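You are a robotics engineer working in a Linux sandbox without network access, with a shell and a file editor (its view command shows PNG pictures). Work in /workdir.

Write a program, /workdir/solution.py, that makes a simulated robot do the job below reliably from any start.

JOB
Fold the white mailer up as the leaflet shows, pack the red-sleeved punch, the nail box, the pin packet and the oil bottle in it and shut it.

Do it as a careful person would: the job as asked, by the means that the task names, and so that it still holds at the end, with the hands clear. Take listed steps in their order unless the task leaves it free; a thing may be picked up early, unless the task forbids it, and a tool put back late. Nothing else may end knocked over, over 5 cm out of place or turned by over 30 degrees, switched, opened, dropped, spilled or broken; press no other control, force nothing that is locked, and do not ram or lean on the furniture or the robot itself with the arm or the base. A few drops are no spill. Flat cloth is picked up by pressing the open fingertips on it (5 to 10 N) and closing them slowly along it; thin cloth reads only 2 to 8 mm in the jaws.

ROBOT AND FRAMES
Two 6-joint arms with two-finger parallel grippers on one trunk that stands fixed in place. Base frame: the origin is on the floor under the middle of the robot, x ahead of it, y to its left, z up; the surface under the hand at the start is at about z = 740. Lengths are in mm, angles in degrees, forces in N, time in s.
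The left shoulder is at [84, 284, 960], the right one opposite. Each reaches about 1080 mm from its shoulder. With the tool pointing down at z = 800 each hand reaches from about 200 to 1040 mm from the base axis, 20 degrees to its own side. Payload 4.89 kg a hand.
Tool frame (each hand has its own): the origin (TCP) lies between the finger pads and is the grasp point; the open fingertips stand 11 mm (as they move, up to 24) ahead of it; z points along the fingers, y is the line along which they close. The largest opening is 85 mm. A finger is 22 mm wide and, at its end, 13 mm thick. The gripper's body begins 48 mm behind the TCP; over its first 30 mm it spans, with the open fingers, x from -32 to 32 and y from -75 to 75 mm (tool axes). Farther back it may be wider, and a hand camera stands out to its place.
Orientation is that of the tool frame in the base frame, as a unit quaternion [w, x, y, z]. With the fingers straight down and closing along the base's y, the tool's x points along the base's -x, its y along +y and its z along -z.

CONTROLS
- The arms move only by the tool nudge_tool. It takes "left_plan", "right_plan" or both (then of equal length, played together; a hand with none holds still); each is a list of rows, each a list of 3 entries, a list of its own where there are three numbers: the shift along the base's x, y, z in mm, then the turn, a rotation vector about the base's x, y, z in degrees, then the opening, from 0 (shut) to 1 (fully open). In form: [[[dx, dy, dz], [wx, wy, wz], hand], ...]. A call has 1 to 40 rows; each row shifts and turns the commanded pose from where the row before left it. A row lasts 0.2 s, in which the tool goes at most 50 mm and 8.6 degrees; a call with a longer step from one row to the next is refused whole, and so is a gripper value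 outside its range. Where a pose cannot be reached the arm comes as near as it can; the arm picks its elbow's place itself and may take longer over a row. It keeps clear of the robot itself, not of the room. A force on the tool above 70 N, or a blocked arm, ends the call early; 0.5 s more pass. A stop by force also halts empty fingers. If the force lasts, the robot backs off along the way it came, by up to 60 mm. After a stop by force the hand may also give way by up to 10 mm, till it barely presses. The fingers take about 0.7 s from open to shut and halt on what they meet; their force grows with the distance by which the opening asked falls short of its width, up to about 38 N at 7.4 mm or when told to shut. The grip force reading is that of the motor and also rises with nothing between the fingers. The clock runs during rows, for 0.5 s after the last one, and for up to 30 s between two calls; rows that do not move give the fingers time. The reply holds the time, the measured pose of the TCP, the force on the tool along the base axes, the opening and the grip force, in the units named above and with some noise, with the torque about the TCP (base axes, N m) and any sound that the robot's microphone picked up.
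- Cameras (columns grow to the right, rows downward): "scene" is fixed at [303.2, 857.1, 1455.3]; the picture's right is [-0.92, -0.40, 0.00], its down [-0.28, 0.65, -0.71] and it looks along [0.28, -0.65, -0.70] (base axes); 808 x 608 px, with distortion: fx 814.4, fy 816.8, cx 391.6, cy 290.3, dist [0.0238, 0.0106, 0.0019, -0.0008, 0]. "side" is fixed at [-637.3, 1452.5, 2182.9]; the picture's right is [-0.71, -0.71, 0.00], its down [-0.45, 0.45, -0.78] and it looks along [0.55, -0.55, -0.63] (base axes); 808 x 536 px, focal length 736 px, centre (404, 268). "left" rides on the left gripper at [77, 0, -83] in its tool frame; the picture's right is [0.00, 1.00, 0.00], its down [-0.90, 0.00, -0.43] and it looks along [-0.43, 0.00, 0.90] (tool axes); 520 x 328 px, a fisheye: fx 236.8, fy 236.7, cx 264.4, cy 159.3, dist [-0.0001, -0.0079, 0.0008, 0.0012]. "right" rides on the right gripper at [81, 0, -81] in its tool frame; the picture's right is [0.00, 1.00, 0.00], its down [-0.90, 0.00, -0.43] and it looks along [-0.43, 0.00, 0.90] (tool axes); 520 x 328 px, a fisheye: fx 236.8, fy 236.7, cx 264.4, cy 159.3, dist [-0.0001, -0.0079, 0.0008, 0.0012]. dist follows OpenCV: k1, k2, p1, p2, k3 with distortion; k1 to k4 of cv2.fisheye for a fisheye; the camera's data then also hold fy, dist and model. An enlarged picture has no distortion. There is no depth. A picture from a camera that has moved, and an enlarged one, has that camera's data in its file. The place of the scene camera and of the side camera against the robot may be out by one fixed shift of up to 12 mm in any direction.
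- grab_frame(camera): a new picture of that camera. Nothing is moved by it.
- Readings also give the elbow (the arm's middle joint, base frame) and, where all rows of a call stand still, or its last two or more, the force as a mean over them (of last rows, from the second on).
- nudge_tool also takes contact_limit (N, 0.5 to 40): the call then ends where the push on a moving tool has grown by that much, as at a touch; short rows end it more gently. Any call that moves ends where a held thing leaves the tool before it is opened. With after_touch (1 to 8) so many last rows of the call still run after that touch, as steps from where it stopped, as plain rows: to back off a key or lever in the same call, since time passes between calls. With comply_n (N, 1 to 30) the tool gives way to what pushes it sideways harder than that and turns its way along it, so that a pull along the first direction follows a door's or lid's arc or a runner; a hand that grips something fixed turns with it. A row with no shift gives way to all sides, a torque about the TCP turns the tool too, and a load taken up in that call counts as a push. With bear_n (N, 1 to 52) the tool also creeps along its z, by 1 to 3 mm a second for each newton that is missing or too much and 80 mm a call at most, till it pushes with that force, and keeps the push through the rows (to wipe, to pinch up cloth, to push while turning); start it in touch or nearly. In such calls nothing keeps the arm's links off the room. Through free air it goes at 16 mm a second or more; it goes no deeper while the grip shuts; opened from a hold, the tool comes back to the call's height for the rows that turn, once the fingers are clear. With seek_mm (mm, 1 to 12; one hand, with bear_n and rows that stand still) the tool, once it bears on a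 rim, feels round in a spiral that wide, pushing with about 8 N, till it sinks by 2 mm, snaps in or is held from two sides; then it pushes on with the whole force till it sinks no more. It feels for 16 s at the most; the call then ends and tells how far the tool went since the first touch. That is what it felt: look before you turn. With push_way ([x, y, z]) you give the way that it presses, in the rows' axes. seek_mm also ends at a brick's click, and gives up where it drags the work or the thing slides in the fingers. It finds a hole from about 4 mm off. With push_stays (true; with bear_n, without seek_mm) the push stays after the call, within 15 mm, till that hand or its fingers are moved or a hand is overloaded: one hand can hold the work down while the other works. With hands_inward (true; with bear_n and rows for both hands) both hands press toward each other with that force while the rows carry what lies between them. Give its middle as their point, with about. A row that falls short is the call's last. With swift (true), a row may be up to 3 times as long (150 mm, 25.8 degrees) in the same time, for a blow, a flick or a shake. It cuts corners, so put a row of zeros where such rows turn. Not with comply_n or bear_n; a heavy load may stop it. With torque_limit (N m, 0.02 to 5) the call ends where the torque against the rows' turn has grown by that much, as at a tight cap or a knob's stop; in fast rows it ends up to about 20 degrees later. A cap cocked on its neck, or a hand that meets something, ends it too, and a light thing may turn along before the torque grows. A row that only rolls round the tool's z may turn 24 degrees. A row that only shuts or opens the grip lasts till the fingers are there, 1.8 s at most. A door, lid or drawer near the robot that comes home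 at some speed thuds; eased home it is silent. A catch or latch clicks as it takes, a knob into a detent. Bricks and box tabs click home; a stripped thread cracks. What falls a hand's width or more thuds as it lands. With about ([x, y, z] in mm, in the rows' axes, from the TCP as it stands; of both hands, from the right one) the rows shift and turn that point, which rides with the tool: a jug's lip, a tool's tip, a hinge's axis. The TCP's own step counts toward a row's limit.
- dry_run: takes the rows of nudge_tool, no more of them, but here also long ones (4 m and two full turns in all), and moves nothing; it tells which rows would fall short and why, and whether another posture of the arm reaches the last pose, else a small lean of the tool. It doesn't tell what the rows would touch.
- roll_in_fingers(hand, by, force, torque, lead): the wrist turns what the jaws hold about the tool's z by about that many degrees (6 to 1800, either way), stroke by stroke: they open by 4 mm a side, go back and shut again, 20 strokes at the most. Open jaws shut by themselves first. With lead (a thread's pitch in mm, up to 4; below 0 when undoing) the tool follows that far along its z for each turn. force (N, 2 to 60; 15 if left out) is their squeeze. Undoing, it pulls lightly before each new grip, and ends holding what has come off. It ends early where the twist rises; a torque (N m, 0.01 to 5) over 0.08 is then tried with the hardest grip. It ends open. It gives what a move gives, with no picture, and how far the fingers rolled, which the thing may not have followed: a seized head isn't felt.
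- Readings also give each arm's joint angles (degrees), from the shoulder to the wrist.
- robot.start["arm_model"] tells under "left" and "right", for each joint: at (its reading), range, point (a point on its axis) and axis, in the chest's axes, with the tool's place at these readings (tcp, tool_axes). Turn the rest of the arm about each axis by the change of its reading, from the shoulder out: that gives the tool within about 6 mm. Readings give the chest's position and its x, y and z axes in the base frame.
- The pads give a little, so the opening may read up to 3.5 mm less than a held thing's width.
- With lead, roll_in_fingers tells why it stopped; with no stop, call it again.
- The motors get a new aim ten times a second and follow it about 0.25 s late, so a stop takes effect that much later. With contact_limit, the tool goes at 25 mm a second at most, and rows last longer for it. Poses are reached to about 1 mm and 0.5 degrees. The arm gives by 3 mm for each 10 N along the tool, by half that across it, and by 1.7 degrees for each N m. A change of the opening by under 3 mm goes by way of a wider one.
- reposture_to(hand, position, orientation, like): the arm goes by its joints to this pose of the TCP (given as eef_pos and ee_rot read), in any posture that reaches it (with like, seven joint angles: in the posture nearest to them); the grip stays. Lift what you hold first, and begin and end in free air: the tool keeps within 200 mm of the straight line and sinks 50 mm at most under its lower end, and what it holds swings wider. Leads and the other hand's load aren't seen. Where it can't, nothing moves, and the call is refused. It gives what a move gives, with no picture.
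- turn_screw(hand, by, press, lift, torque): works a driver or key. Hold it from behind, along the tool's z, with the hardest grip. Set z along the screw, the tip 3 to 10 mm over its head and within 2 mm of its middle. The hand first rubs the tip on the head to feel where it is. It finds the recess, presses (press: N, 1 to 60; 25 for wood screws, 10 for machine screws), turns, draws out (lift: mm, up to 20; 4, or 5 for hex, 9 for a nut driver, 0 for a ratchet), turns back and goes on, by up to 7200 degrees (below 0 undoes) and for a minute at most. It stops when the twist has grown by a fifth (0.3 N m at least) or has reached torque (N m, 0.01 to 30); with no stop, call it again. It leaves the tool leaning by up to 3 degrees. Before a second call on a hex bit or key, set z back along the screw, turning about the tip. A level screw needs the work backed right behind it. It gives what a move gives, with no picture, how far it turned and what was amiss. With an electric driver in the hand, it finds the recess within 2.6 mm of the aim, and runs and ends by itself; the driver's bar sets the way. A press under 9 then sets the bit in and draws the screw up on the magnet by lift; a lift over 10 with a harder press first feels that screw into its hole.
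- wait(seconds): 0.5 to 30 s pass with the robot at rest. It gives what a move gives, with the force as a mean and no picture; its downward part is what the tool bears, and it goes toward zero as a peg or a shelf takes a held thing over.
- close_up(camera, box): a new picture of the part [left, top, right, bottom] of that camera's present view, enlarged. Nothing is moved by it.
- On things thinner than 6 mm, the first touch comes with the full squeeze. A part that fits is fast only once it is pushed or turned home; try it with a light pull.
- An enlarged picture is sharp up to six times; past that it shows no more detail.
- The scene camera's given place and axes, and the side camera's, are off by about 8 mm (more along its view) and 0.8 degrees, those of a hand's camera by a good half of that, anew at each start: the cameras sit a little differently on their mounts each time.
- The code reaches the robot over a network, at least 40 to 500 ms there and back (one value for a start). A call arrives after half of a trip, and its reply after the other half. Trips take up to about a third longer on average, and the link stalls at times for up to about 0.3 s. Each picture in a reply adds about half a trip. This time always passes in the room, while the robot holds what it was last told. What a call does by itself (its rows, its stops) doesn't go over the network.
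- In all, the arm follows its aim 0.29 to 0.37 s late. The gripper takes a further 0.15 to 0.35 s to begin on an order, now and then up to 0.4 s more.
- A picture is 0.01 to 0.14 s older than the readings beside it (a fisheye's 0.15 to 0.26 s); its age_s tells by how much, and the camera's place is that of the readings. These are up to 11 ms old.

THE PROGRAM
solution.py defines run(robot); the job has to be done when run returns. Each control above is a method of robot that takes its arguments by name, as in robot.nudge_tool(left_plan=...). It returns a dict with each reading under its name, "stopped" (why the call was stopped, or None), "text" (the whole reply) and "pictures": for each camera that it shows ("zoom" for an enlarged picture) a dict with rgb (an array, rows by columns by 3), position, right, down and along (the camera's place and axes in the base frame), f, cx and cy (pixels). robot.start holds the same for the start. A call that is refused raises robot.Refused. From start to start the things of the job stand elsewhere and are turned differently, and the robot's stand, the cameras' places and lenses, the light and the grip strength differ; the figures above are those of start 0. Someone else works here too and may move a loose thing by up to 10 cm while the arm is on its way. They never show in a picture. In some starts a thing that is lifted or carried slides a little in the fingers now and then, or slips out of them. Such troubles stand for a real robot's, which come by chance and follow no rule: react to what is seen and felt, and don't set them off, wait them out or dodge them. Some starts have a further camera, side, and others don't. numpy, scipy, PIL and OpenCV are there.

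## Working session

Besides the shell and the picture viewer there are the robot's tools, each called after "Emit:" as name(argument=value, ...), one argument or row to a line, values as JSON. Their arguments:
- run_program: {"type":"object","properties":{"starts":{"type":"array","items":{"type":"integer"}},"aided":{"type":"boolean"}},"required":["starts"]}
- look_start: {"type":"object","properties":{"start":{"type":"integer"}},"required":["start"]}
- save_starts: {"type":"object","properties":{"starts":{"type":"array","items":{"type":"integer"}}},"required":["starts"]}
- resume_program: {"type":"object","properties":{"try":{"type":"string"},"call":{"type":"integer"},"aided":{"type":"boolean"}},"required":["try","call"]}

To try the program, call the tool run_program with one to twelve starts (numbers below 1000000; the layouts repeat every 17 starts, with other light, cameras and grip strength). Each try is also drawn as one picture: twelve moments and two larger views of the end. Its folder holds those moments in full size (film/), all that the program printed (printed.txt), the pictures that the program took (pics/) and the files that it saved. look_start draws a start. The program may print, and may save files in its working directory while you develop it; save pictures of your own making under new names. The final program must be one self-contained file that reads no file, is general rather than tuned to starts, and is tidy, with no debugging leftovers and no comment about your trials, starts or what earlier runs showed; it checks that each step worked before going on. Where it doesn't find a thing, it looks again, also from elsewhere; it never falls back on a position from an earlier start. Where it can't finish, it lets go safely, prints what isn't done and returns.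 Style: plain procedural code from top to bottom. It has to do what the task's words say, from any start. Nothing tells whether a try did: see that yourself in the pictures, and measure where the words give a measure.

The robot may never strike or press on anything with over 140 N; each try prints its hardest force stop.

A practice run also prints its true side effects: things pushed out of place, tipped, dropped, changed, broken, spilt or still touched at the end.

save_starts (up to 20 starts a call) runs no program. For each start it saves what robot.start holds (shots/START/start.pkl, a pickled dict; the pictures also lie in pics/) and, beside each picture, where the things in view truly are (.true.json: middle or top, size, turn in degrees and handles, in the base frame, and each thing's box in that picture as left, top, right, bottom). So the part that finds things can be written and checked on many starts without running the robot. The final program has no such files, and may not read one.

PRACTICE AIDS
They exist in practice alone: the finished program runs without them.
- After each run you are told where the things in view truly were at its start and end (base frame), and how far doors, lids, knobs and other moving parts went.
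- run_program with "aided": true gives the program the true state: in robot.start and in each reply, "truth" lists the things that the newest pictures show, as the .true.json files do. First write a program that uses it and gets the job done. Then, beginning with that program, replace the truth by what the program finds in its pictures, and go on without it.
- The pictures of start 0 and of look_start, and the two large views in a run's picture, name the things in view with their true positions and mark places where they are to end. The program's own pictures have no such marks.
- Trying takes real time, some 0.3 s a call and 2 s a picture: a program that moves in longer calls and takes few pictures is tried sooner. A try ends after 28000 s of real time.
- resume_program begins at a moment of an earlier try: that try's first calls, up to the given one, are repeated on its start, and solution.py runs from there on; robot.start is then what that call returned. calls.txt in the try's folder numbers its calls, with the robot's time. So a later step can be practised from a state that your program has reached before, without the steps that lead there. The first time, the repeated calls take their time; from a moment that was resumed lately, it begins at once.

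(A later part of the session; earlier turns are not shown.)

```bash
cd /workdir && cat src/c_see.py
```

```text
# ---------------------------------------------------------------- pictures

def prepare(hand, picture):
    """A hand camera's picture with its colours taken relative to the table's wood."""
    rgb = picture['rgb'].astype(np.float32) + 3
    warmth = np.log(rgb[..., 0] / rgb[..., 2])
    warm = (warmth > 0.3) & (warmth < 0.9) & (rgb[..., 0] > 50)
    if warm.sum() > 8000 or hand not in now.wood:
        now.wood[hand] = np.median(rgb[warm], 0)
    rgb /= now.wood[hand]
    r, g, b = np.moveaxis(np.log(cv2.GaussianBlur(rgb, (0, 0), 0.7)), -1, 0)
    cool, green = b - r, g - (r + b) / 2
    return SimpleNamespace(
        hand=hand, lens=picture, slip=np.zeros(6), tint=rgb[..., 2] - rgb[..., 0],
        lit=np.maximum(r, b) > -0.7,
        wood=(abs(cool) < 0.17) & (abs(green) < 0.1) & (r > -0.9),
        card=(cool > 0.24) & (cool < 0.6) & (abs(green) < 0.09) & (b > -0.1),
        white=(cool > 0.24) & (cool < 0.6) & (abs(green) < 0.09) & (b > 0.4),
        red=(cool < -0.4) & (green < -0.35),
        yellow=(cool < -0.35) & (green > 0.12) & (r > -0.3),
        blue=(cool > 0.66) & (b > 0.1) & (green > -0.1),
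        green=(green > 0.2) & (cool > -0.1) & (cool < 0.8) & (g > -1.2))


def camera(view):
    """The camera's place and axes, corrected for how it sits on its mount."""
    lens = view.lens
    axes = np.stack([lens['right'], lens['down'], lens['along']], 1)
    error = now.mount[view.hand] + view.slip
    return lens['position'] + axes @ error[:3], axes @ spin(error[3:])


def bend(lens, angle):
    k, square = lens['dist'], angle * angle
    return angle * (1 + square * (k[0] + square * (k[1] + square * (k[2] + square * k[3]))))


def project(view, points):
    place, axes = camera(view)
    lens, d = view.lens, (points - place) @ axes
    r = np.hypot(d[..., 0], d[..., 1]) + 1e-9
    scale = bend(lens, np.minimum(np.arctan2(r, d[..., 2]), 1.5)) / r
    return d[..., :2] * scale[..., None] * (lens['f'], lens['fy']) + (lens['cx'], lens['cy'])


def back_project(view, pixels, z):
    """Where the rays through these pixels meet the level z."""
    place, axes = camera(view)
    lens = view.lens
    d = (pixels - (lens['cx'], lens['cy'])) / (lens['f'], lens['fy'])
    r = np.linalg.norm(d, axis=1, keepdims=True) + 1e-9
    angle = 2 * r - bend(lens, r)
    rays = np.hstack([d / r * np.sin(angle), np.cos(angle)]) @ axes.T
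    return place + rays * (z - place[2]) / np.minimum(rays[:, 2:], -0.05)


def lookup(image, pixels):
    """The image's values at the nearest pixels; zero outside it."""
    x, y = np.moveaxis(np.rint(pixels).astype(int), -1, 0)
    inside = (x >= 0) & (x < image.shape[1]) & (y >= 0) & (y < image.shape[0])
    return image[np.where(inside, y, 0), np.where(inside, x, 0)] * inside


# ---------------------------------------------------------------- the mailer's model

def cut_panels():
    """Each panel of the flat blank: its parent, a point on its crease, its way out and its outline."""
    def across(half):
        return half + [(-u, v) for u, v in half[::-1]]

    def along(half):
        return half + [(u, -v) for u, v in half[::-1]]

    corner = [(72 + 20 * cos(a), 268 + 20 * sin(a)) for a in range(0, 91, 30)]
    ear = [(104.8, 61), (158.8, 61), (158.8, 101), (135, 115.3), (104.8, 117.2)]
    wing = [(96.8, 122), (112, 126.3), (125.3, 137), (140.6, 156.8), (148, 170), (148, 209), (96.8, 227.5)]
    inner = [(175.9, 56), (233.4, 53), (233.4, 42), (235.4, 40), (235.4, 20), (233.4, 18)]
    panels = {
        'floor': (None, (0, 0), 0, across([(108.3, -59), (108.3, 59)])),
        'front': ('floor', (0, -59), -90, across([(5, -110), (10.5, -119.2), (104.8, -119.2), (104.8, -59)])),
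        'back': ('floor', (0, 59), 90, across([(104.8, 59), (104.8, 120)])),
        'lid': ('back', (0, 120), 90, across([(96.8, 120), (96.8, 235)])),
        'tuck': ('lid', (0, 235), 90, across([(92, 235)] + corner))}
    for s, name in ((1, 'right '), (-1, 'left ')):
        for part, parent, u, outline in (
                ('front ear', 'front', 104.8, [(u, -v) for u, v in ear]),
                ('back ear', 'back', 104.8, ear),
                ('wing', 'lid', 96.8, wing),
                ('outer', 'floor', 108.3, along([(108.3, 60.3), (169.1, 60.3)])),
                ('top', name + 'outer', 169.1, along([(169.1, 58), (175.9, 58)])),
                ('inner', name + 'top', 175.9, along(inner))):
            panels[name + part] = (parent, (s * u, 0), 90 - 90 * s, [(s * a, b) for a, b in outline])
    return panels


PANELS = cut_panels()


def rim(outline):
    """Points along an outline, on both faces of the card, with the outline's direction there."""
    points, ways = [], []
    for a, b in zip(np.array(outline, float), np.roll(outline, -1, 0)):
        count = int(np.ceil(np.linalg.norm(b - a) / 7))
        points += [a + (b - a) * i / count for i in range(count)]
        ways += [unit(b - a) * (i > 0) for i in range(count)]
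    return (np.vstack([np.c_[points, np.full(len(points), z)] for z in (0, CARD)]),
            np.vstack([np.c_[ways, np.zeros(len(ways))]] * 2))


RIMS = {name: rim(panel[3]) for name, panel in PANELS.items()}


def pose_mailer(box):
    """The rim points of the folded mailer in the base frame, and each crease's place, axis and panels."""
    frames, creases, points, ways, owners = {None: (box.axes, box.origin)}, {}, [], [], []
    for name, (parent, at, way, _) in PANELS.items():
        axes, origin = frames[parent]
        at, axis = vec(*at, CARD / 2), flat(way - 90)
        fold = turn(axis, box.folds.get(name, 0))
        frames[name] = axes @ fold, origin + axes @ (at - fold @ at)
        creases[name] = origin + axes @ at, axes @ axis, []
        above = name
        while above:
            creases[above][2].append(name)
            above = PANELS[above][0]
        points.append(RIMS[name][0] @ frames[name][0].T + frames[name][1])
        ways.append(RIMS[name][1] @ frames[name][0].T)
        owners += [name] * len(points[-1])
    return np.vstack(points), np.vstack(ways), np.array(owners), creases


def silhouette(view, points, owners, zoom=1):
    mask = np.zeros(np.multiply(view.wood.shape, zoom), np.uint8)
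    pixels = np.rint(((project(view, points) + 0.5) * zoom - 0.5) * 16).astype(np.int32)
    for name in PANELS:
        for face in np.split(pixels[owners == name], 2):
            cv2.fillPoly(mask, [face], 1, shift=4)
    return cv2.morphologyEx(mask, cv2.MORPH_CLOSE, np.ones((4 * zoom + 1,) * 2, np.uint8))


def outline_in(view, points, ways, owners):
    """The rim points on the mailer's outline in this view: their numbers, pixels, outward normals,
    and how far the outline shifts outward for each mm that they move."""
    mask = silhouette(view, points, owners, 3)
    pixels = project(view, points)
    along = project(view, points + ways) - pixels
    normals = unit(along[:, ::-1] * (1, -1) + 1e-9)
    ahead, behind = (lookup(mask, (pixels + d * normals) * 3 + 1) for d in (0.8, -0.8))
    normals *= np.where(ahead, -1, 1)[:, None]
    keep = np.flatnonzero((ahead != behind) & (np.linalg.norm(along, axis=1) > 0.1))
    pixels, normals = pixels[keep], normals[keep]
    gains = np.stack([((project(view, points[keep] + e) - pixels) * normals).sum(1) for e in np.eye(3)], 1)
    return keep, pixels, normals, gains


def edge_offsets(view, pixels, normals, span):
    """How far along each normal the card gives way to wood, and whether it does so within the span."""
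    steps = np.arange(-span - 3, span + 3.1, 0.5)
    line = (pixels[:, None] + steps[:, None] * normals[:, None]).astype(np.float32)
    tint = cv2.remap(view.tint, line[..., 0], line[..., 1], cv2.INTER_LINEAR)
    drop = cv2.GaussianBlur(tint[:, :-4] - tint[:, 4:], (7, 1), 1.2)[:, 3:-3]
    valid = lookup(view.card, line[:, 1:-11]) & lookup(view.wood, line[:, 11:-1])
    best = np.argmax(drop[:, 1:-1] * valid * np.exp(-(steps[6:-6] / span) ** 2 / 4), 1)
    before, at, after = (drop[np.arange(len(best)), best + i] for i in range(3))
    offsets = steps[6:-6][best] + np.clip((before - after) / np.minimum(before - 2 * at + after, -1e-6) / 4, -0.5, 0.5)
    return offsets, valid[np.arange(len(best)), best] & (at > 0.08)


def search_mailer(views, box, reach, swing, step):
    """Move the model to where, within this reach and swing, its outline best parts card from wood."""
    points, ways, owners, _ = pose_mailer(box)
    shifts = grid(np.arange(-reach, reach + 1, step), np.arange(-reach, reach + 1, step), [0])
    yaws = np.arange(-swing, swing + 0.1, step / 3)
    scores = np.zeros((len(yaws), len(shifts)))
    for view in views:
        keep, _, _, gains = outline_in(view, points, ways, owners)
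        few = slice(None, None, len(keep) // 70 + 1)
        edge, out = points[keep[few]] - box.origin, unit(gains[few] * (1, 1, 0)) * step
        for i, yaw in enumerate(yaws):
            inner, outer = (project(view, (edge + d) @ turn(UP, yaw).T + box.origin + shifts[:, None])
                            for d in (-out, out))
            card, wood = lookup(view.card, inner), lookup(view.wood, outer)
            scores[i] += (card & wood).sum(1) - lookup(view.wood, inner).sum(1)
    i, j = np.unravel_index(scores.argmax(), scores.shape)
    box.origin, box.axes = box.origin + shifts[j], turn(UP, yaws[i]) @ box.axes


def search_folds(views, box, names):
    """Turn each of these creases, and the next one with it, to where the model covers the most white and the least wood."""
    worths = [view.white * 1.2 - view.wood * 0.8 - 0.2 for view in views]
    expected = {name: box.folds.setdefault(name, 0) for name in names}

    def score(folds):
        points, _, owners, _ = pose_mailer(SimpleNamespace(origin=box.origin, axes=box.axes, folds=folds))
        return (sum((silhouette(view, points, owners) * worth).sum() for view, worth in zip(views, worths))
                - sum(abs(folds[name] - expected[name]) for name in names))

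    for name in names:
        options = [{**box.folds, name: angle, child: next_angle} for child in names if PANELS[child][0] == name
                   for angle, next_angle in grid(range(0, 91, 15), range(0, 91, 15))]
        box.folds = max([box.folds] + options, key=score)
    for name in names * 2:
        box.folds = max([box.folds] + [{**box.folds, name: angle} for angle in range(0, 100, 8)], key=score)


def fit_mailer(views, box, loose, rise=0.5, learn=False):
    """Fit the model's pose and its loose creases (name: how unsure) to its outline in the views.

    rise tells how far its floor may be off the table. With learn, the cameras' mounts are fitted too.
    Returns the share of the outline that is seen where it should be, and how unsure the pose stays.
    """
    first, count = dict(box.folds), 6 + len(loose)
    mount = [3, 3, 3, 0.005, 0.005, 0.005]
    unsure = np.concatenate([[50, 50, rise, rise / 130, rise / 130, 0.5], np.radians(list(loose.values())),
                             np.multiply(mount * 2, 1 if learn else 1e-4)]
                            + [np.multiply(mount, 0.25 if now.calibrated or learn else 1)] * len(views))
    for span in (10, 8, 6, 4, 3, 2, 2, 2):
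        points, ways, owners, creases = pose_mailer(box)
        state = np.concatenate([[0, 0, box.origin[2] - TABLE, -box.axes[1, 2], box.axes[0, 2], 0],
                                [np.radians(box.folds.get(n, 0) - first.get(n, 0)) for n in loose]]
                               + [now.mount[hand] * learn for hand in HANDS] + [view.slip for view in views])
        matrix, pull, hits, shown = np.diag(unsure ** -2.0), -state / unsure ** 2, 0, 1
        for k, view in enumerate(views):
            keep, pixels, normals, gains = outline_in(view, points, ways, owners)
            if not len(keep):
                continue
            offsets, found = edge_offsets(view, pixels, normals, span)
            at, (place, axes) = points[keep], camera(view)
            slopes = np.zeros((len(keep), len(unsure)))
            slopes[:, :6] = np.c_[gains, np.cross(at - box.origin, gains)]
            for j, name in enumerate(loose):
                pivot, axis, moved = creases[name]
                slopes[:, 6 + j] = np.cross(at - pivot, gains) @ axis * np.isin(owners[keep], moved)
            for block in (HANDS.index(view.hand), 2 + k):
                slopes[:, count + 6 * block:][:, :6] = -np.c_[gains @ axes, np.cross(at - place, gains) @ axes]
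            weights = found / (1 + (offsets / (span / 4)) ** 2) / (span / 2.5) ** 2
            matrix += slopes.T @ (slopes * weights[:, None])
            pull += slopes.T @ (offsets * weights)
            hits += (found & (abs(offsets) < 1.2)).sum()
            shown += (lookup(view.wood, pixels + 3 * normals) | lookup(view.wood, pixels - 3 * normals)).sum()
        change = np.linalg.solve(matrix, pull)
        box.origin, box.axes = box.origin + change[:3], spin(change[3:6]) @ box.axes
        for name, angle in zip(loose, np.degrees(change[6:count])):
            box.folds[name] = box.folds.get(name, 0) + angle
        for held, part in zip([now.mount[hand] for hand in HANDS] + [view.slip for view in views],
                              change[count:].reshape(-1, 6)):
            held += part
    spread = np.sqrt(np.diag(np.linalg.inv(matrix)))
    return hits / shown, max(spread[0], spread[1], spread[5] * 100)


# ---------------------------------------------------------------- the things to pack

THINGS = {
    'punch': ('red', (60, 32, 32)),
    'nail box': ('yellow', (70, 42, 22)),
    'pin packet': ('blue', (55, 36, 18)),
    'oil bottle': ('white', (50, 31, 18))}


def blobs(mask, least):
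    """The outlines of a mask's patches."""
    mask = cv2.morphologyEx(mask.astype(np.uint8), cv2.MORPH_CLOSE, np.ones((3, 3), np.uint8))
    outlines = cv2.findContours(mask, cv2.RETR_EXTERNAL, cv2.CHAIN_APPROX_NONE)[0]
    return [outline[:, 0].astype(float) for outline in outlines if len(outline) >= least]


def match_block(view, outline, size, level, rounded):
    """Fit a block of this size, lying on any face at this level, to an outline in the picture."""
    ways, yaws, best = np.arange(0, 180, 7.5), np.arange(180.0), None
    rays = np.stack([cos(ways), sin(ways)])
    for order in ((0, 1, 2), (0, 2, 1), (1, 2, 0))[:1 if rounded else 3]:
        length, width, height = (size[i] for i in order)
        points = back_project(view, outline, TABLE + level + height / 2)
        low, high = (points[:, :2] @ rays).min(0), (points[:, :2] @ rays).max(0)
        sight = points.mean(0) - camera(view)[0]
        ends, sides = length * abs(cos(ways - yaws[:, None])), width * abs(sin(ways - yaws[:, None]))
        slant = abs(sight[:2] @ rays / sight[2]) * height
        misses = high - low - ends - (np.hypot(sides, slant) if rounded else sides + slant)
        misfits = np.hypot(misses.std(1), 0.4 * misses.mean(1)) + 1.5 * (height > size[2])
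        if best is None or misfits.min() < best.misfit:
            centre = vec(*np.linalg.lstsq(rays.T, (low + high) / 2, rcond=None)[0], points[0, 2])
            best = SimpleNamespace(centre=centre, way=flat(yaws[misfits.argmin()]), misfit=misfits.min(),
                                   size=(length, width, height), distance=np.linalg.norm(sight))
    return best


def spot_thing(name, views, near=None):
    """The best match for a thing on the table in these views, or None. Its way points to the shaft or the nozzle."""
    colour, size = THINGS[name]
    found = []
    for view in views:
        mask, nozzles = getattr(view, colour), None
        if name == 'oil bottle':
            points, _, owners, _ = pose_mailer(now.box)
            mask = mask & (cv2.dilate(silhouette(view, points, owners), np.ones((5, 5), np.uint8)) == 0)
            nozzles = [back_project(view, outline, TABLE + 9).mean(0) for outline in blobs(view.green, 3)]
        for outline in blobs(mask, 16):
            thing = match_block(view, outline, size, 6 * (name == 'punch'), name == 'punch')
            if name == 'punch':
                ends = [lookup(view.wood, project(view, thing.centre + np.outer(s * np.arange(45, 95, 3), thing.way)))
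                        for s in (1, -1)]
                thing.way *= 1 if ends[0].sum() < ends[1].sum() else -1
            if nozzles is not None:
                own = [n - thing.centre for n in nozzles if np.linalg.norm(n - thing.centre) < 48]
                if not own:
                    continue
                thing.way *= 1 if own[0] @ thing.way > 0 else -1
            if thing.misfit < 6 and (near is None or np.linalg.norm(thing.centre - near) < 160):
                found.append(thing)
    for thing in found:
        thing.witnesses = sum(np.linalg.norm(other.centre - thing.centre) < 9 for other in found)
    return min((thing for thing in found if near is not None or thing.witnesses > 1), default=None,
               key=lambda thing: thing.misfit + thing.distance / 150 - thing.witnesses)
```

```bash
cd /workdir && cat src/d_look.py src/e_fold.py
```

```text
# ---------------------------------------------------------------- looking
# A station is the place of the TCP and the roll of the upright tool.

STATIONS = ({'left': (500, 200, 1120, 0), 'right': (500, -200, 1120, 0)},
            {'left': (450, 480, 1100, 0), 'right': (680, -150, 1100, 0)},
            {'left': (640, 300, 1130, 0), 'right': (470, -420, 1100, 0)})


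def go_to(stations):
    move({hand: over(hand, (within_reach(hand, vec(*place), rolled(roll)), rolled(roll), FULL, 1), 300) + [stay(3)]
          for hand, (*place, roll) in stations.items()})


def snap(hand):
    return prepare(hand, now.robot.grab_frame(camera=hand)['pictures'][hand])


def look(stations):
    go_to(stations)
    return [snap(hand) for hand in stations]


def beside_mailer(roll=0):
    x, y, _ = now.origin + (45 * now.axes[:, 1] if angle_of('back') < 15 else 0) - (40 * cos(roll), 0, 0)
    return {'left': (x, y + 190, 1045, -roll), 'right': (x, y - 190, 1045, roll)}


def find_blank(views=None):
    """Find the flat blank in these views, or else in new ones."""
    for stations in STATIONS[:1] + STATIONS:
        views = views or look(stations)
        now.box = SimpleNamespace(origin=vec(640, 0, TABLE), axes=np.eye(3), folds={})
        search_mailer(views[1:], now.box, 300, 180, 15)
        search_mailer(views, now.box, 18, 6, 6)
        if fit_mailer(views, now.box, {}, rise=6)[0] > 0.7:
            set_frame(now.box.origin, heading(now.box.axes[:, 0]))
            return views
        views = None
    raise Trouble('the mailer was not found')


def calibrate():
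    """Learn how the hand cameras sit on their mounts from the flat blank, seen with the tools rolled three ways."""
    box = now.box
    for least in (0.95, 0.92, 0.88, 0.84, 0.8):
        x, y, _ = now.origin + 45 * now.axes[:, 1]
        views = [view for roll, z in ((-80, 1060), (80, 1060), (0, 1130))
                 for view in look({'left': (x, y + 140, z, roll), 'right': (x, y - 140, z, roll)})]
        box.origin, box.axes = now.origin, now.axes
        search_mailer(views[-2:], box, 120, 24, 12)
        search_mailer(views[-2:], box, 12, 4, 4)
        for rise in (0.5, 4):
            share, _ = fit_mailer(views, box, {'back': 1, 'lid': 1, 'tuck': 1}, rise, learn=True)
            now.origin, now.axes = box.origin, box.axes
            if share > least:
                now.calibrated = True
                return views
    raise Trouble('the blank was not seen clearly')


def look_at_mailer(worked=()):
    """Fit the mailer's model to new pictures. The creases just worked on may stand at any angle."""
    box = now.box
    box.origin, box.axes = now.origin, now.axes
    for roll, reach, swing, step in ((0, 12, 4, 4), (70, 42, 12, 6), (0, 135, 36, 9)):
        views = look(beside_mailer(roll))
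        search_mailer(views, box, reach, swing, step)
        search_folds(views, box, list(worked))
        share, unsure = fit_mailer(views, box, {name: 8 if name in worked else 2 for name in list(PANELS)[1:]})
        if share > 0.7 and unsure < 1.5:
            set_frame(box.origin, heading(box.axes[:, 0]))
            return views
    raise Trouble('the mailer was not seen clearly')


def find_thing(name, views):
    """Find a thing in these views, or else in more of them."""
    for stations in STATIONS + STATIONS[:1]:
        thing = spot_thing(name, views)
        if thing:
            return thing
        views = views + look(stations)
    raise Trouble(f'the {name} was not found')


# ---------------------------------------------------------------- folding the tray
# Card springs back, so each crease is bent well past its place and held there for a while.

def named(part):
    return ('right ' if now.side > 0 else 'left ') + part


def angle_of(name):
    return now.box.folds.get(name, 0)


def on_wall(angle, radius, face=-CARD / 2):
    """How far out from its crease and how high a point on a wall's outer face is."""
    return radius * cos(angle) - face * sin(angle), CARD / 2 + radius * sin(angle) + face * cos(angle)


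def at_slots(height, opening=26, rows=1, u=101):
    return at((u, 0, height), leaning(45, (-1, 0, 0), (1, 0, 0)), opening, x=-11, rows=rows)


def pinch_slots(hand):
    """Let the fingertips' corners drop into the two slots of one side and grip the card between them."""
    move({hand: over(hand, at_slots(24, 48, u=103), 160)})
    press_at(hand, at_slots(7, 48, u=103), 5)
    bear(hand, 5, [shifted(hand, -6 * now.side * now.axes[:, 0], 4), shifted(hand, 0, 4), stay(8, 26), stay(4)])
    check_hold(hand, 33, 41, 'the slots')


def under_front(angle):
    axes, (out, z) = leaning(35, (0, -1, 0)), on_wall(angle, 60)
    overlap = axes[:, 2] if angle < 55 else vec(0, cos(angle), -sin(angle))
    return at(vec(85, -59 - out, z) + 10 * overlap, axes, x=-11)


def under_lid(angle, away=0):
    point = vec(72, 59 + 195 * cos(angle) + 8 * sin(angle), 195 * sin(angle) - 14 * cos(angle))
    return at(point + away * flat(22), leaning(48, flat(22), UP), x=11)


def start_walls():
    """Lift the blank, put the other hand's fingers under a wall, lay the blank down and raise that wall."""
    holder, folder = work_on(1)
    axes = leaning(35, (0, -1, 0))
    pinch_slots(holder)
    if angle_of('front') < 15:
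        move({holder: [at_slots(45, rows=4)]})
        move({folder: over(folder, at((85, -150, 25), axes, x=-11), 160) + [under_front(24)]})
        move({holder: [at_slots(3, rows=8), stay(1)]})
        bear(holder, 15)
        move({folder: [under_front(a) for a in range(28, 73, 4)] + [stay(2)] + [under_front(a) for a in range(64, 23, -8)]
              + [at((85, -135, 35), axes, x=-11), at((100, -130, 110), leaning(15, (0, -1, 0)), x=-11)]})
        now.box.folds['front'] = 31
    if angle_of('back') < 15:
        move({holder: [at_slots(55, rows=5)]})
        move({folder: [at((230, -100, 130), UPRIGHT, x=-11), at((200, 250, 130), leaning(48, flat(22), UP), x=11),
                       under_lid(10, 60), under_lid(10)]})
        move({holder: [at_slots(3, rows=8), stay(1)]})
        bear(holder, 15)
        move({folder: [under_lid(a) for a in range(14, 83, 4)] + [stay(3)] + [under_lid(a) for a in range(70, 25, -6)]
              + [under_lid(25, 70), under_lid(25, 110), at((260, 130, 170), leaning(20, flat(22), UP))]})
        now.box.folds['back'] = 31
    let_go(holder, 48, 60)


def stand_back_wall(folder):
    def on_lid(angle, radius, lean=0):
        out, z = on_wall(angle, radius)
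        return at((70, 59 + out, z), leaning(lean, flat(22), (-1, 0, 0)), y=-8)

    def on_back(angle, radius, u=-30):
        out, z = on_wall(angle, radius)
        return at((u, 59 + out, z), leaning(25, (0, 1, 0), (-1, 0, 0)), y=8)

    low = min(25, angle_of('back') - 5)
    move({folder: over(folder, under_lid(low, 110), 200) + [under_lid(low, 70), under_lid(low)]
          + [under_lid(a) for a in range(25, 91, 5)]
          + [on_lid(a, 195, 1.2 * max(0, 130 - a)) for a in range(95, 136, 5)]})
    move({folder: [on_back(133, 190, 60), on_back(131, 60), on_back(140, 50), on_back(147, 50), stay(30),
                   on_back(131, 60), on_back(125, 190, 60)] + [on_lid(a, 200) for a in range(120, 89, -10)]
          + [on_lid(70, 220), on_lid(80, 290), at((70, 90, 315), pointing((-1, 0, 0)))]}, step=25)
    now.box.folds['back'] = 85


def stand_front_wall(folder):
    def on_front(angle):
        out, z = on_wall(angle, 60 if angle < 90 else 48)
        return at((-70, -59 - out, z - 12 * (angle < 90)), UPRIGHT, x=-11)

    move({folder: [at((0, -140, 300), UPRIGHT, x=-11), at((-70, -140, 20), UPRIGHT, x=-11)]
          + [on_front(a) for a in range(25, 151, 5)] + [stay(34)] + [on_front(a) for a in range(143, 59, -10)]
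          + [at((0, -100, 150), UPRIGHT, x=-11)]})
    now.box.folds['front'] = 84


def stand_walls():
    """Hold the blank down by its left panel and bend the back and the front wall until they stay up."""
    holder, folder = work_on(1)
    axes = leaning(12, (-1, 0, 0))
    move({holder: over(holder, at((-205, 0, 24), axes, FULL, x=11), 190)})
    press_at(holder, at((-205, 0, 7), axes, FULL, x=11), 30)
    if angle_of('back') < 70:
        stand_back_wall(folder)
    if angle_of('front') < 70:
        stand_front_wall(folder)
    let_go(holder, FULL)


def at_front_wall(z, opening=0, out=0, rows=1):
    """The fingers astride the front wall, which leans out by this angle."""
    lean = turn((1, 0, 0), out)
    return at(vec(-50, -59, 0) + lean @ (0, 0, z), lean @ leaning(8, (-1, 0, 0)), opening, x=11, rows=rows)


def hold_front_wall(hand, out):
    move({hand: over(hand, at_front_wall(80, 40, 4), 160)})
    feel_along(hand, [at_front_wall(45, 40, 4)])
    move({hand: [at_front_wall(30, 40, 4), at_front_wall(10, 14, out, 4), at_front_wall(7, 0, out, 4), stay(1)]})
    bear(hand, 20)
    check_hold(hand, 1.5, 6, 'the front wall')


def fold_ears(side):
    """Sweep the two ears of one side round with the shut fingers."""
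    def behind_front_ear(angle, z=24):
        radius, corner = 45 if angle <= 90 else 38, 11 * np.clip((90 - angle) / 10, -1, 1) + 8 * (80 < angle < 100)
        return at((117.8 + radius * cos(angle) + 1.5 * sin(angle), -59 + radius * sin(angle) - 1.5 * cos(angle) - corner, z),
                  UPRIGHT)

    def behind_back_ear(angle):
        radius, corner = 46 if angle <= 90 else 38, 11 * np.clip((90 - angle) / 10, -1, 1) + 8 * (80 < angle < 100)
        facing = min(angle + 15, 90)
        point = vec(104.8, 61.5, 24) + radius * flat(-angle) + 1.5 * flat(90 - angle)
        return at(point + 13 * flat(90 - facing) - corner * flat(-facing), leaning(30 - facing / 9, flat(-facing)))

    holder, folder = work_on(side)
    hold_front_wall(holder, 0)
    move({folder: over(folder, behind_front_ear(-20, 90), 160) + [behind_front_ear(a) for a in range(-20, 141, 10)]
          + [behind_front_ear(148), stay(25)] + [behind_front_ear(a) for a in range(140, 59, -20)]
          + [behind_front_ear(50, 110)]})
    now.box.folds[named('front ear')] = 72
    outward = leaning(30, (1, 0, 0))
    move({folder: [at((215, 0, 110), leaning(20, (1, 0, 0))), at((215, 95, 60), outward), at((155, 95, 24), outward)]
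          + [behind_back_ear(a) for a in range(0, 151, 10)] + [stay(25)] + [behind_back_ear(a) for a in range(140, 59, -20)]
          + [at((175, 15, 40), leaning(20, (0, -1, 0))), at((200, 0, 130), UPRIGHT)]})
    now.box.folds[named('back ear')] = 72
    let_go(holder, 30)


def raise_side(side):
    """Tip the tray up, put the fingers under the side panel, set the tray down and bend the outer wall up.

    The front wall is held leaning out: that lifts its ear, which would else jam against the rising wall.
    """
    def under(u, z, lean=55, rows=1):
        return at((u, -15, z), leaning(lean, (1, 0, 0), (-1, 0, 1)), x=11, rows=rows)

    def on_arc(angle):
        out, z = on_wall(angle, 78)
        return under(108.3 + out, z, np.interp(angle, (60, 90), (55, 40)))

    holder, folder = work_on(side)
    hold_front_wall(holder, 10)
    place, axes, _ = now.aim[holder]
    place = place + 5 * UP
    move({holder: [(place + 24 * UP, turn(now.axes[:, 1], -7 * side) @ axes, None, 5)],
          folder: over(folder, under(255, 50), 130) + [under(255, 22, rows=3)]})
    move({folder: [under(210, 22, rows=2)]})
    move({holder: [(place, axes, None, 6), stay(1)]})
    bear(holder, 20)
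    move({folder: [under(202, 48, rows=5), under(185, 50, rows=4)] + [on_arc(a) for a in range(42, 91, 4)]
          + [stay(8), under(160, 75, 40), under(240, 85, 30), at((245, -15, 110), pointing((-1, -1, 0)))]})
    move({holder: [at_front_wall(7, 0, -1, 5), stay(1)]})
    now.box.folds.update({named('outer'): 40, named('front ear'): 86, named('back ear'): 80})
    let_go(holder, 34)


def hold_left_wall(hand):
    def at_wall(v, z, opening=0, rows=1):
        return at((-105, v, z), leaning(10, (0, -1, 0)), opening, rows=rows)

    move({hand: over(hand, at_wall(-15, 85, 34), 160)})
    feel_along(hand, [at_wall(-8, 50, 34)])
    move({hand: [at_wall(0, 20, 34, 2), at_wall(0, 20, rows=4), stay(2)]})
    check_hold(hand, 7, 13, 'the left wall')
    bear(hand, 20)


def hold_back_ear(hand):
    """Grip the far side's back ear and tip it down until the back wall is almost upright.

    If that wall leans out, its ear props up the double wall's top; if it leans in, its own edge does.
    """
    def at_ear(u, v, z, opening=0, tipped=0, rows=1):
        tip = turn((1, 0, 0), tipped)
        return at(vec(u, 59, 0) + tip @ (0, v - 59, z), tip @ leaning(5, (0, -1, 0)), opening, rows=rows)

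    move({hand: over(hand, at_ear(-111, 15, 90, 32), 160)})
    feel_along(hand, [at_ear(-111, 30, 34, 32)])
    move({hand: [at_ear(-105.5, 30, 32, rows=6), stay(3)]})
    check_hold(hand, 1.5, 6, 'the back ear')
    move({hand: [at_ear(-105.5, 30, 32, 0, 86 - angle_of('back'), 5)]})
    bear(hand, 8)


def roll_side(side):
    """Roll the inner wall over the ears, squeeze it against the outer wall and press its tabs home."""
    def pushing(u, z, opening=0, lean=0, rows=1):
        return at((u, 0, z), leaning(lean, (1, 0, 0), (0, -1, 0)), opening, y=-opening / 2, rows=rows)

    def beyond(u, z, opening=0, lean=0, rows=1):
        return at((u, 0, z), leaning(lean, (1, 0, 0), (0, -1, 0)), opening, y=opening / 2 + 13, rows=rows)

    def astride(inner, outer, z, rows=1):
        return at(((inner + outer) / 2, 0, z), UPRIGHT, outer - inner, rows=rows)

    def on_inner_wall(angle):
        radius = np.interp(angle, (20, 80), (33, 15))
        return beyond(105 - radius * sin(angle) + 3 * cos(angle), 64 + radius * cos(angle) + 2 * sin(angle), min(38, angle))

    def swung(angle):
        return astride(100 - 47 * sin(angle), 113, 62 - 47 * cos(angle))

    holder, folder = work_on(side)
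    (hold_left_wall if side > 0 else hold_back_ear)(holder)
    if angle_of(named('top')) + angle_of(named('inner')) < 70:
        move({folder: over(folder, beyond(235, 45, 0, 25), 200)
              + [beyond(200, 52, 0, 25, 2), beyond(185, 66, 0, 18, 2), beyond(160, 80, 0, 6, 4), beyond(130, 92, rows=3),
                 beyond(110, 96, rows=3)] + [on_inner_wall(a) for a in range(0, 91, 10)] + [stay(1)]})
        bear(folder, 25)
        move({folder: [beyond(88, 65, 38, rows=2), beyond(65, 64, 38, rows=4), swung(75), swung(70)]})
    else:
        move({folder: over(folder, pushing(165, 90, FULL, 25), 200)
              + [pushing(160, 38, FULL, 25, 4), pushing(111, 46, FULL, 25, 8), pushing(111, 46, 55, 25, 3), astride(57, 113, 42, 6)]})
    move({folder: [swung(a) for a in range(65, 24, -5)] + [astride(82, 112, 17), stay(2)]})
    now.clicks = 0
    now.box.folds.update({named(part): 89 for part in ('outer', 'top', 'inner', 'front ear', 'back ear')}, back=87)
    move({folder: [astride(90, 110, 20.5, 4), astride(96, 110, 22.5, 4), astride(100, 110, 24, 4),
                   astride(105, 105, 24, 5), stay(2)]})
    move({folder: [astride(105, 105, 16, 3), stay(1)]})
    above, on = (at((103, 0, z), leaning(10, (0, -1, 0)), rows=3) for z in (85, 71))
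    move({folder: [astride(98, 112, 20, 5), astride(90, 120, 85, 2), above, on, stay(1)]})
    for newtons in (10, 20, 35):
        if newtons < 30 or now.clicks < 2:
            bear(folder, newtons)
    move({folder: [above]})
    let_go(holder, 14)


def carry_tray(place):
    """Take the tray by its front wall to another place, just clear of the table."""
    holder, other = work_on(1)
    park(other)
    hold_front_wall(holder, 5)
    move({holder: [at_front_wall(19, 0, 8, 3)]})
    set_frame(place, -90)
    move({holder: [at_front_wall(19, 0, 8, 3), at_front_wall(7, 0, 5, 3), stay(1)]}, step=15, swing=3)
    let_go(holder, 34)
```

```bash
cd /workdir && cat src/f_pack.py src/g_shut.py
```

```text
# ---------------------------------------------------------------- picking and packing

SPOTS = {'punch': (0, -24), 'nail box': (-32, 21), 'pin packet': (26, 26), 'oil bottle': (42, 21)}


def grip_point(name, thing):
    """Where the fingertips go: on the punch at the inner end of its sleeve, on the others at the middle."""
    x, y, _ = thing.centre + 17 * (name == 'punch') * thing.way
    return vec(x, y, TABLE + (13 if name == 'punch' else 8))


def best_grip(hand, name, lean, field):
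    thing = now.things[name]
    poses = [tip_at(grip_point(name, thing), leaning(lean, s * thing.way), thing.size[1] + 24) for s in (1, -1)]
    costs = [pose_cost(hand, field, *pose[:3]) + abs(posture(hand, *pose[:2])[1]) / 100 for pose in poses]
    return poses[np.argmin(costs)][1], min(costs)


def pick(hand, name, lean):
    """Look at a thing from just above it and grip it. Tells whether its way points to the camera's side."""
    for _ in range(4):
        before = now.things[name]
        axes = best_grip(hand, name, lean, obstacles(without=name))[0]
        hover = tip_at(grip_point(name, before) + 130 * UP, pointing(axes[:, 0]), FULL)
        move({hand: over(hand, hover, 320) + [stay(3)]})
        thing = now.things[name] = spot_thing(name, [snap(hand)], before.centre) or find_thing(name, [])
        if np.linalg.norm(thing.centre - before.centre) < 20 and abs(thing.way @ before.way) > cos(15):
            break
    else:
        raise Trouble(f'the {name} was not seen clearly')
    forward = np.sign(thing.way @ axes[:, 0])
    point, axes, across = grip_point(name, thing), leaning(lean, forward * thing.way), thing.size[1]
    move({hand: [tip_at(point + (thing.size[2] + 12) * UP, axes, across + 24, 3)]})
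    feel_along(hand, [tip_at(point, axes, across + 24)], 8)
    move({hand: [tip_at(point, axes, across - 2, 3), stay(3, 0), stay(1)]})
    check_hold(hand, across - 7, across + 4, f'the {name}')
    return forward


def carry_thing(hand, name, goal):
    """Carry what is held to a pose, at that pose's height and by the freest of a few ways."""
    (start, _, _), (end, axes, _, _), field = now.aim[hand], goal, obstacles(without=name)
    lift = [shifted(hand, 15 * UP, 2), (vec(*start[:2], end[2]), None, 0, 2)]
    ways = [lift + [(vec(x, y, end[2]), turned, 0, 1), (end, axes, 0, 1)]
            for x in (start[0], end[0], 480, 560) for y in (start[1], end[1]) for turned in (None, axes)]

    def cost(way):
        poses = interpolate(hand, way, 35, 8)
        return path_cost(pose_cost(hand, field, *map(np.array, zip(*poses)))) + len(poses) / 20

    move({hand: min(ways, key=cost)}, step=35)


def set_down(hand, way, opening):
    """Lower what is held along a way until it touches, and open the fingers there."""
    move({hand: [(place, axes, 0, rows) for place, axes, _, rows in way]}, contact_limit=6)
    now.held.clear()
    move({hand: [shifted(hand, UP), stay(4, opening), shifted(hand, 30 * UP, 3)]})


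def shift_thing(name, centre, way):
    pick('left', name, 0)
    thing, field = now.things[name], obstacles(without=name)
    point, across = vec(*centre[:2], TABLE + 8), thing.size[1]
    axes = min((pointing(way), pointing(-way)), key=lambda axes: abs(posture('left', point, axes)[1])
               + 100 * pose_cost('left', field, *tip_at(point, axes, across + 24)[:3]))
    carry_thing('left', name, tip_at(point + 40 * UP, axes, across))
    move({'left': [tip_at(point + 12 * UP, axes, across)[:2] + (0, 2)]})
    set_down('left', [tip_at(point, axes, across)], across + 16)
    thing.centre, thing.way = vec(*centre[:2], thing.centre[2]), way


def in_tray(name, forward, z, du=0, rows=1):
    """The pose that holds a thing at this height over its place in the tray."""
    work_on(1)
    axes = pointing((1, 0, 0)) if name == 'punch' else leaning(18, (0, -1, 0))
    off_middle = -10 * forward * (name in ('punch', 'oil bottle')) * unit(axes[:, 0] * (1, 1, 0))
    return at(vec(*SPOTS[name], z) + (du, 0, 0) + off_middle, axes, now.things[name].size[1])[:2] + (0, rows)


def put_in(hand, name, forward):
    """Lower a thing into the tray. The pin packet is slid along to make room for the bottle."""
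    slide = [in_tray(name, forward, 12.5, -32)] if name == 'pin packet' else []
    move({hand: [in_tray(name, forward, 100, 250 if hand == 'right' else -250), in_tray(name, forward, 100)]}, step=35)
    set_down(hand, [in_tray(name, forward, 18 if name == 'punch' else 12.5)] + slide, now.things[name].size[1] + 7)
    if name == 'punch':
        move({hand: [at((-10 * forward, v, z), leaning(lean, (0, -1, 0), (1, 0, 0)), rows=rows) for v, z, lean, rows in
                     ((-24, 60, 0, 1), (-15, 60, 12, 3), (22, 55, 25, 2), (22, 18, 25, 3), (-4, 17, 12, 8),
                      (-4, 17, 12, 2), (5, 18, 15, 2), (0, 130, 15, 2))]})
    else:
        move({hand: [shifted(hand, 90 * UP, 2)]})
    move({hand: [at((190 if hand == 'right' else -190, -40, 180), now.axes.T @ now.aim[hand][1], 40)]})


def is_in_tray(name, views):
    """Whether the thing's colour, for the white bottle that of its nozzle, shows between the tray's walls."""
    points = grid(np.arange(-98, 99, 2), np.arange(-56, 57, 2), [15]) @ now.axes.T + now.origin
    colour, least = ('green', 5) if name == 'oil bottle' else (THINGS[name][0], 80)
    return max(lookup(getattr(view, colour), project(view, points)).sum() for view in views) >= least


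def fetch(name):
    hand = 'right' if name == 'punch' else 'left'
    forward = pick(hand, name, 0 if name == 'punch' else 18)
    carry_thing(hand, name, in_tray(name, forward, 100, 250 if hand == 'right' else -250))
    put_in(hand, name, forward)


def pack(name):
    for _ in range(5):
        attempt(fetch, name)
        if is_in_tray(name, look_at_mailer()):
            del now.things[name]
            return
    raise Trouble(f'the {name} could not be packed')


# ---------------------------------------------------------------- shutting the lid
# Here the lid's lean is counted from the upright toward the front wall.

def lid_way(lean):
    return vec(0, -sin(lean), cos(lean))


def on_lid(lean, reach):
    return vec(0, 61, 62.5) + reach * lid_way(lean)


def on_tuck(lean, bent, reach, u, face=0):
    return on_lid(lean, 115) + reach * lid_way(lean + bent) + face * lid_way(lean + bent + 90) + (u, 0, 0)


def fold_wings():
    """Grip both wings from above, turn them in and lower the lid until they are between the side walls."""
    def at_wing(side, lean, bent, opening=0, away=0, rows=1):
        work_on(side)
        outward = vec(cos(bent), 0, 0) + sin(bent) * lid_way(lean + 90)
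        axes = pointing(outward, -lid_way(lean) * cos(12) - outward * sin(12))
        return at(on_lid(lean, 76) + (96.8, 0, 0) + 26 * outward - away * axes[:, 2], axes, opening, rows=rows)

    def both(*poses):
        move({hand: [at_wing(side, *pose) for pose in poses] for hand, side in zip(HANDS, (-1, 1))})

    lean = angle_of('back') + angle_of('lid') - 88
    bent = {side: angle_of(name) for side, name in ((-1, 'left wing'), (1, 'right wing'))}
    sides = dict(zip(HANDS, (-1, 1)))
    move({hand: over(hand, at_wing(side, lean, bent[side], 36, 60), 240)
          + [at_wing(side, lean, bent[side], 36, rows=3), at_wing(side, lean, bent[side], rows=4), stay(2)]
          for hand, side in sides.items()})
    for hand in HANDS:
        check_hold(hand, 1.5, 6, 'its wing')
    both(*[(0, a) for a in range(6, 97, 6) if a > min(bent.values())])
    both(*[(a, 95 if a < 40 else 92) for a in range(4, 57, 4)], (56, 92, 0, 0, 10))
    now.held.clear()
    both((56, 90, 24, 0, 3), (50, 90, 24, 70, 3), (20, 60, 24, 110))
    now.box.folds.update({'lid': 34, 'left wing': 86, 'right wing': 86})
    for hand, side in sides.items():
        work_on(side)
        move({hand: [at((210, -50, 250), UPRIGHT, 24)]})


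def back_up(hand):
    """Stand the open fingers behind the back wall, so that the light box cannot slide away."""
    z = unit((0.3, -0.72, -1))
    axes = pointing(np.cross(np.cross(z, (0, -1, 0)), z), z)
    move({hand: [at((-270, -20, 200), UPRIGHT, 76)]
          + [at(point, axes, 76, x=11, rows=rows) for point, rows in
             (((-240, 110, 120), 1), ((15, 100, 80), 1), ((15, 80, 42), 3), ((15, 62.5, 42), 4))] + [stay(1)]})


def crease_tuck(hand, lean):
    """Grip the tuck from the side and bend it in."""
    def at_tuck(lean, bent, opening=0, away=0, rows=1):
        way = lid_way(lean + bent)
        axes = pointing(way, vec(-cos(22), 0, 0) + sin(22) * way)
        return at(on_tuck(lean, bent, 46, 74) - away * axes[:, 2], axes, opening, rows=rows)

    aside = leaning(50, (1, 0.7, 0), (0, -1, 0))
    move({hand: [at((230, 20, 230), aside, 76), at_tuck(lean, 0, 76, 60), at_tuck(lean, 0, 76, rows=3),
                 at_tuck(lean, 0, rows=7), stay(2)]})
    check_hold(hand, 1.5, 6, 'the tuck')
    move({hand: [at_tuck(35 + a / 10, a) for a in range(5, 71, 5)]
          + [at_tuck(43.5, 85, rows=4), at_tuck(44.7, 97, rows=4), stay(3), at_tuck(38, 50, rows=8)]})
    now.held.clear()
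    move({hand: [at_tuck(38, 50, 24, rows=3), at_tuck(38, 50, 24, 60, 2), at((200, -50, 220), aside, 46)]})
    now.box.folds['tuck'] = 50


def shut_lid():
    """Crease the tuck, steer it behind the front wall with one finger and press the lid down."""
    def finger(point, lean=20, opening=46, which=1, rows=1):
        axes = leaning(lean, (0, -1, 0), (1, 0, 0))
        return at(point, axes, opening, y=which * opening / 2 * np.sign(-axes[1, 1]), rows=rows)

    def behind_tuck(bent, above=0, rows=1):
        return finger(on_tuck(33 + 0.22 * (bent - 45), bent, 38, 35, -1.5) + above * UP, rows=rows)

    fence, folder = work_on(-1)
    back_up(fence)
    if angle_of('tuck') < 30:
        crease_tuck(folder, angle_of('lid') + angle_of('back') - 86.5)
    move({folder: [finger((150, -70, 195)), behind_tuck(45, 25), behind_tuck(45, rows=3)]
          + [behind_tuck(a) for a in range(50, 116, 5)]
          + [stay(1), finger((35, -47, 82), rows=6), finger((35, -49, 70), rows=5), stay(1)]})
    resync(fence)
    move({folder: [finger((35, -6, 85), 0, 72, -1, 6), stay(1)],
          fence: [shifted(fence, now.axes @ (0, 25, 10), 3), shifted(fence, now.axes @ (100, 40, 100), 3)]})
    move({folder: [finger((35, -6, 66), 0, 72, -1, 8), stay(1)]})
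    bear(folder, 12, [stay(15)])
    move({folder: [shifted(folder, 15 * UP, 5), shifted(folder, 100 * UP, 2)], fence: [at((-220, 20, 200), UPRIGHT, 76)]})
    now.box.folds.update(back=91, lid=87, tuck=92)
```

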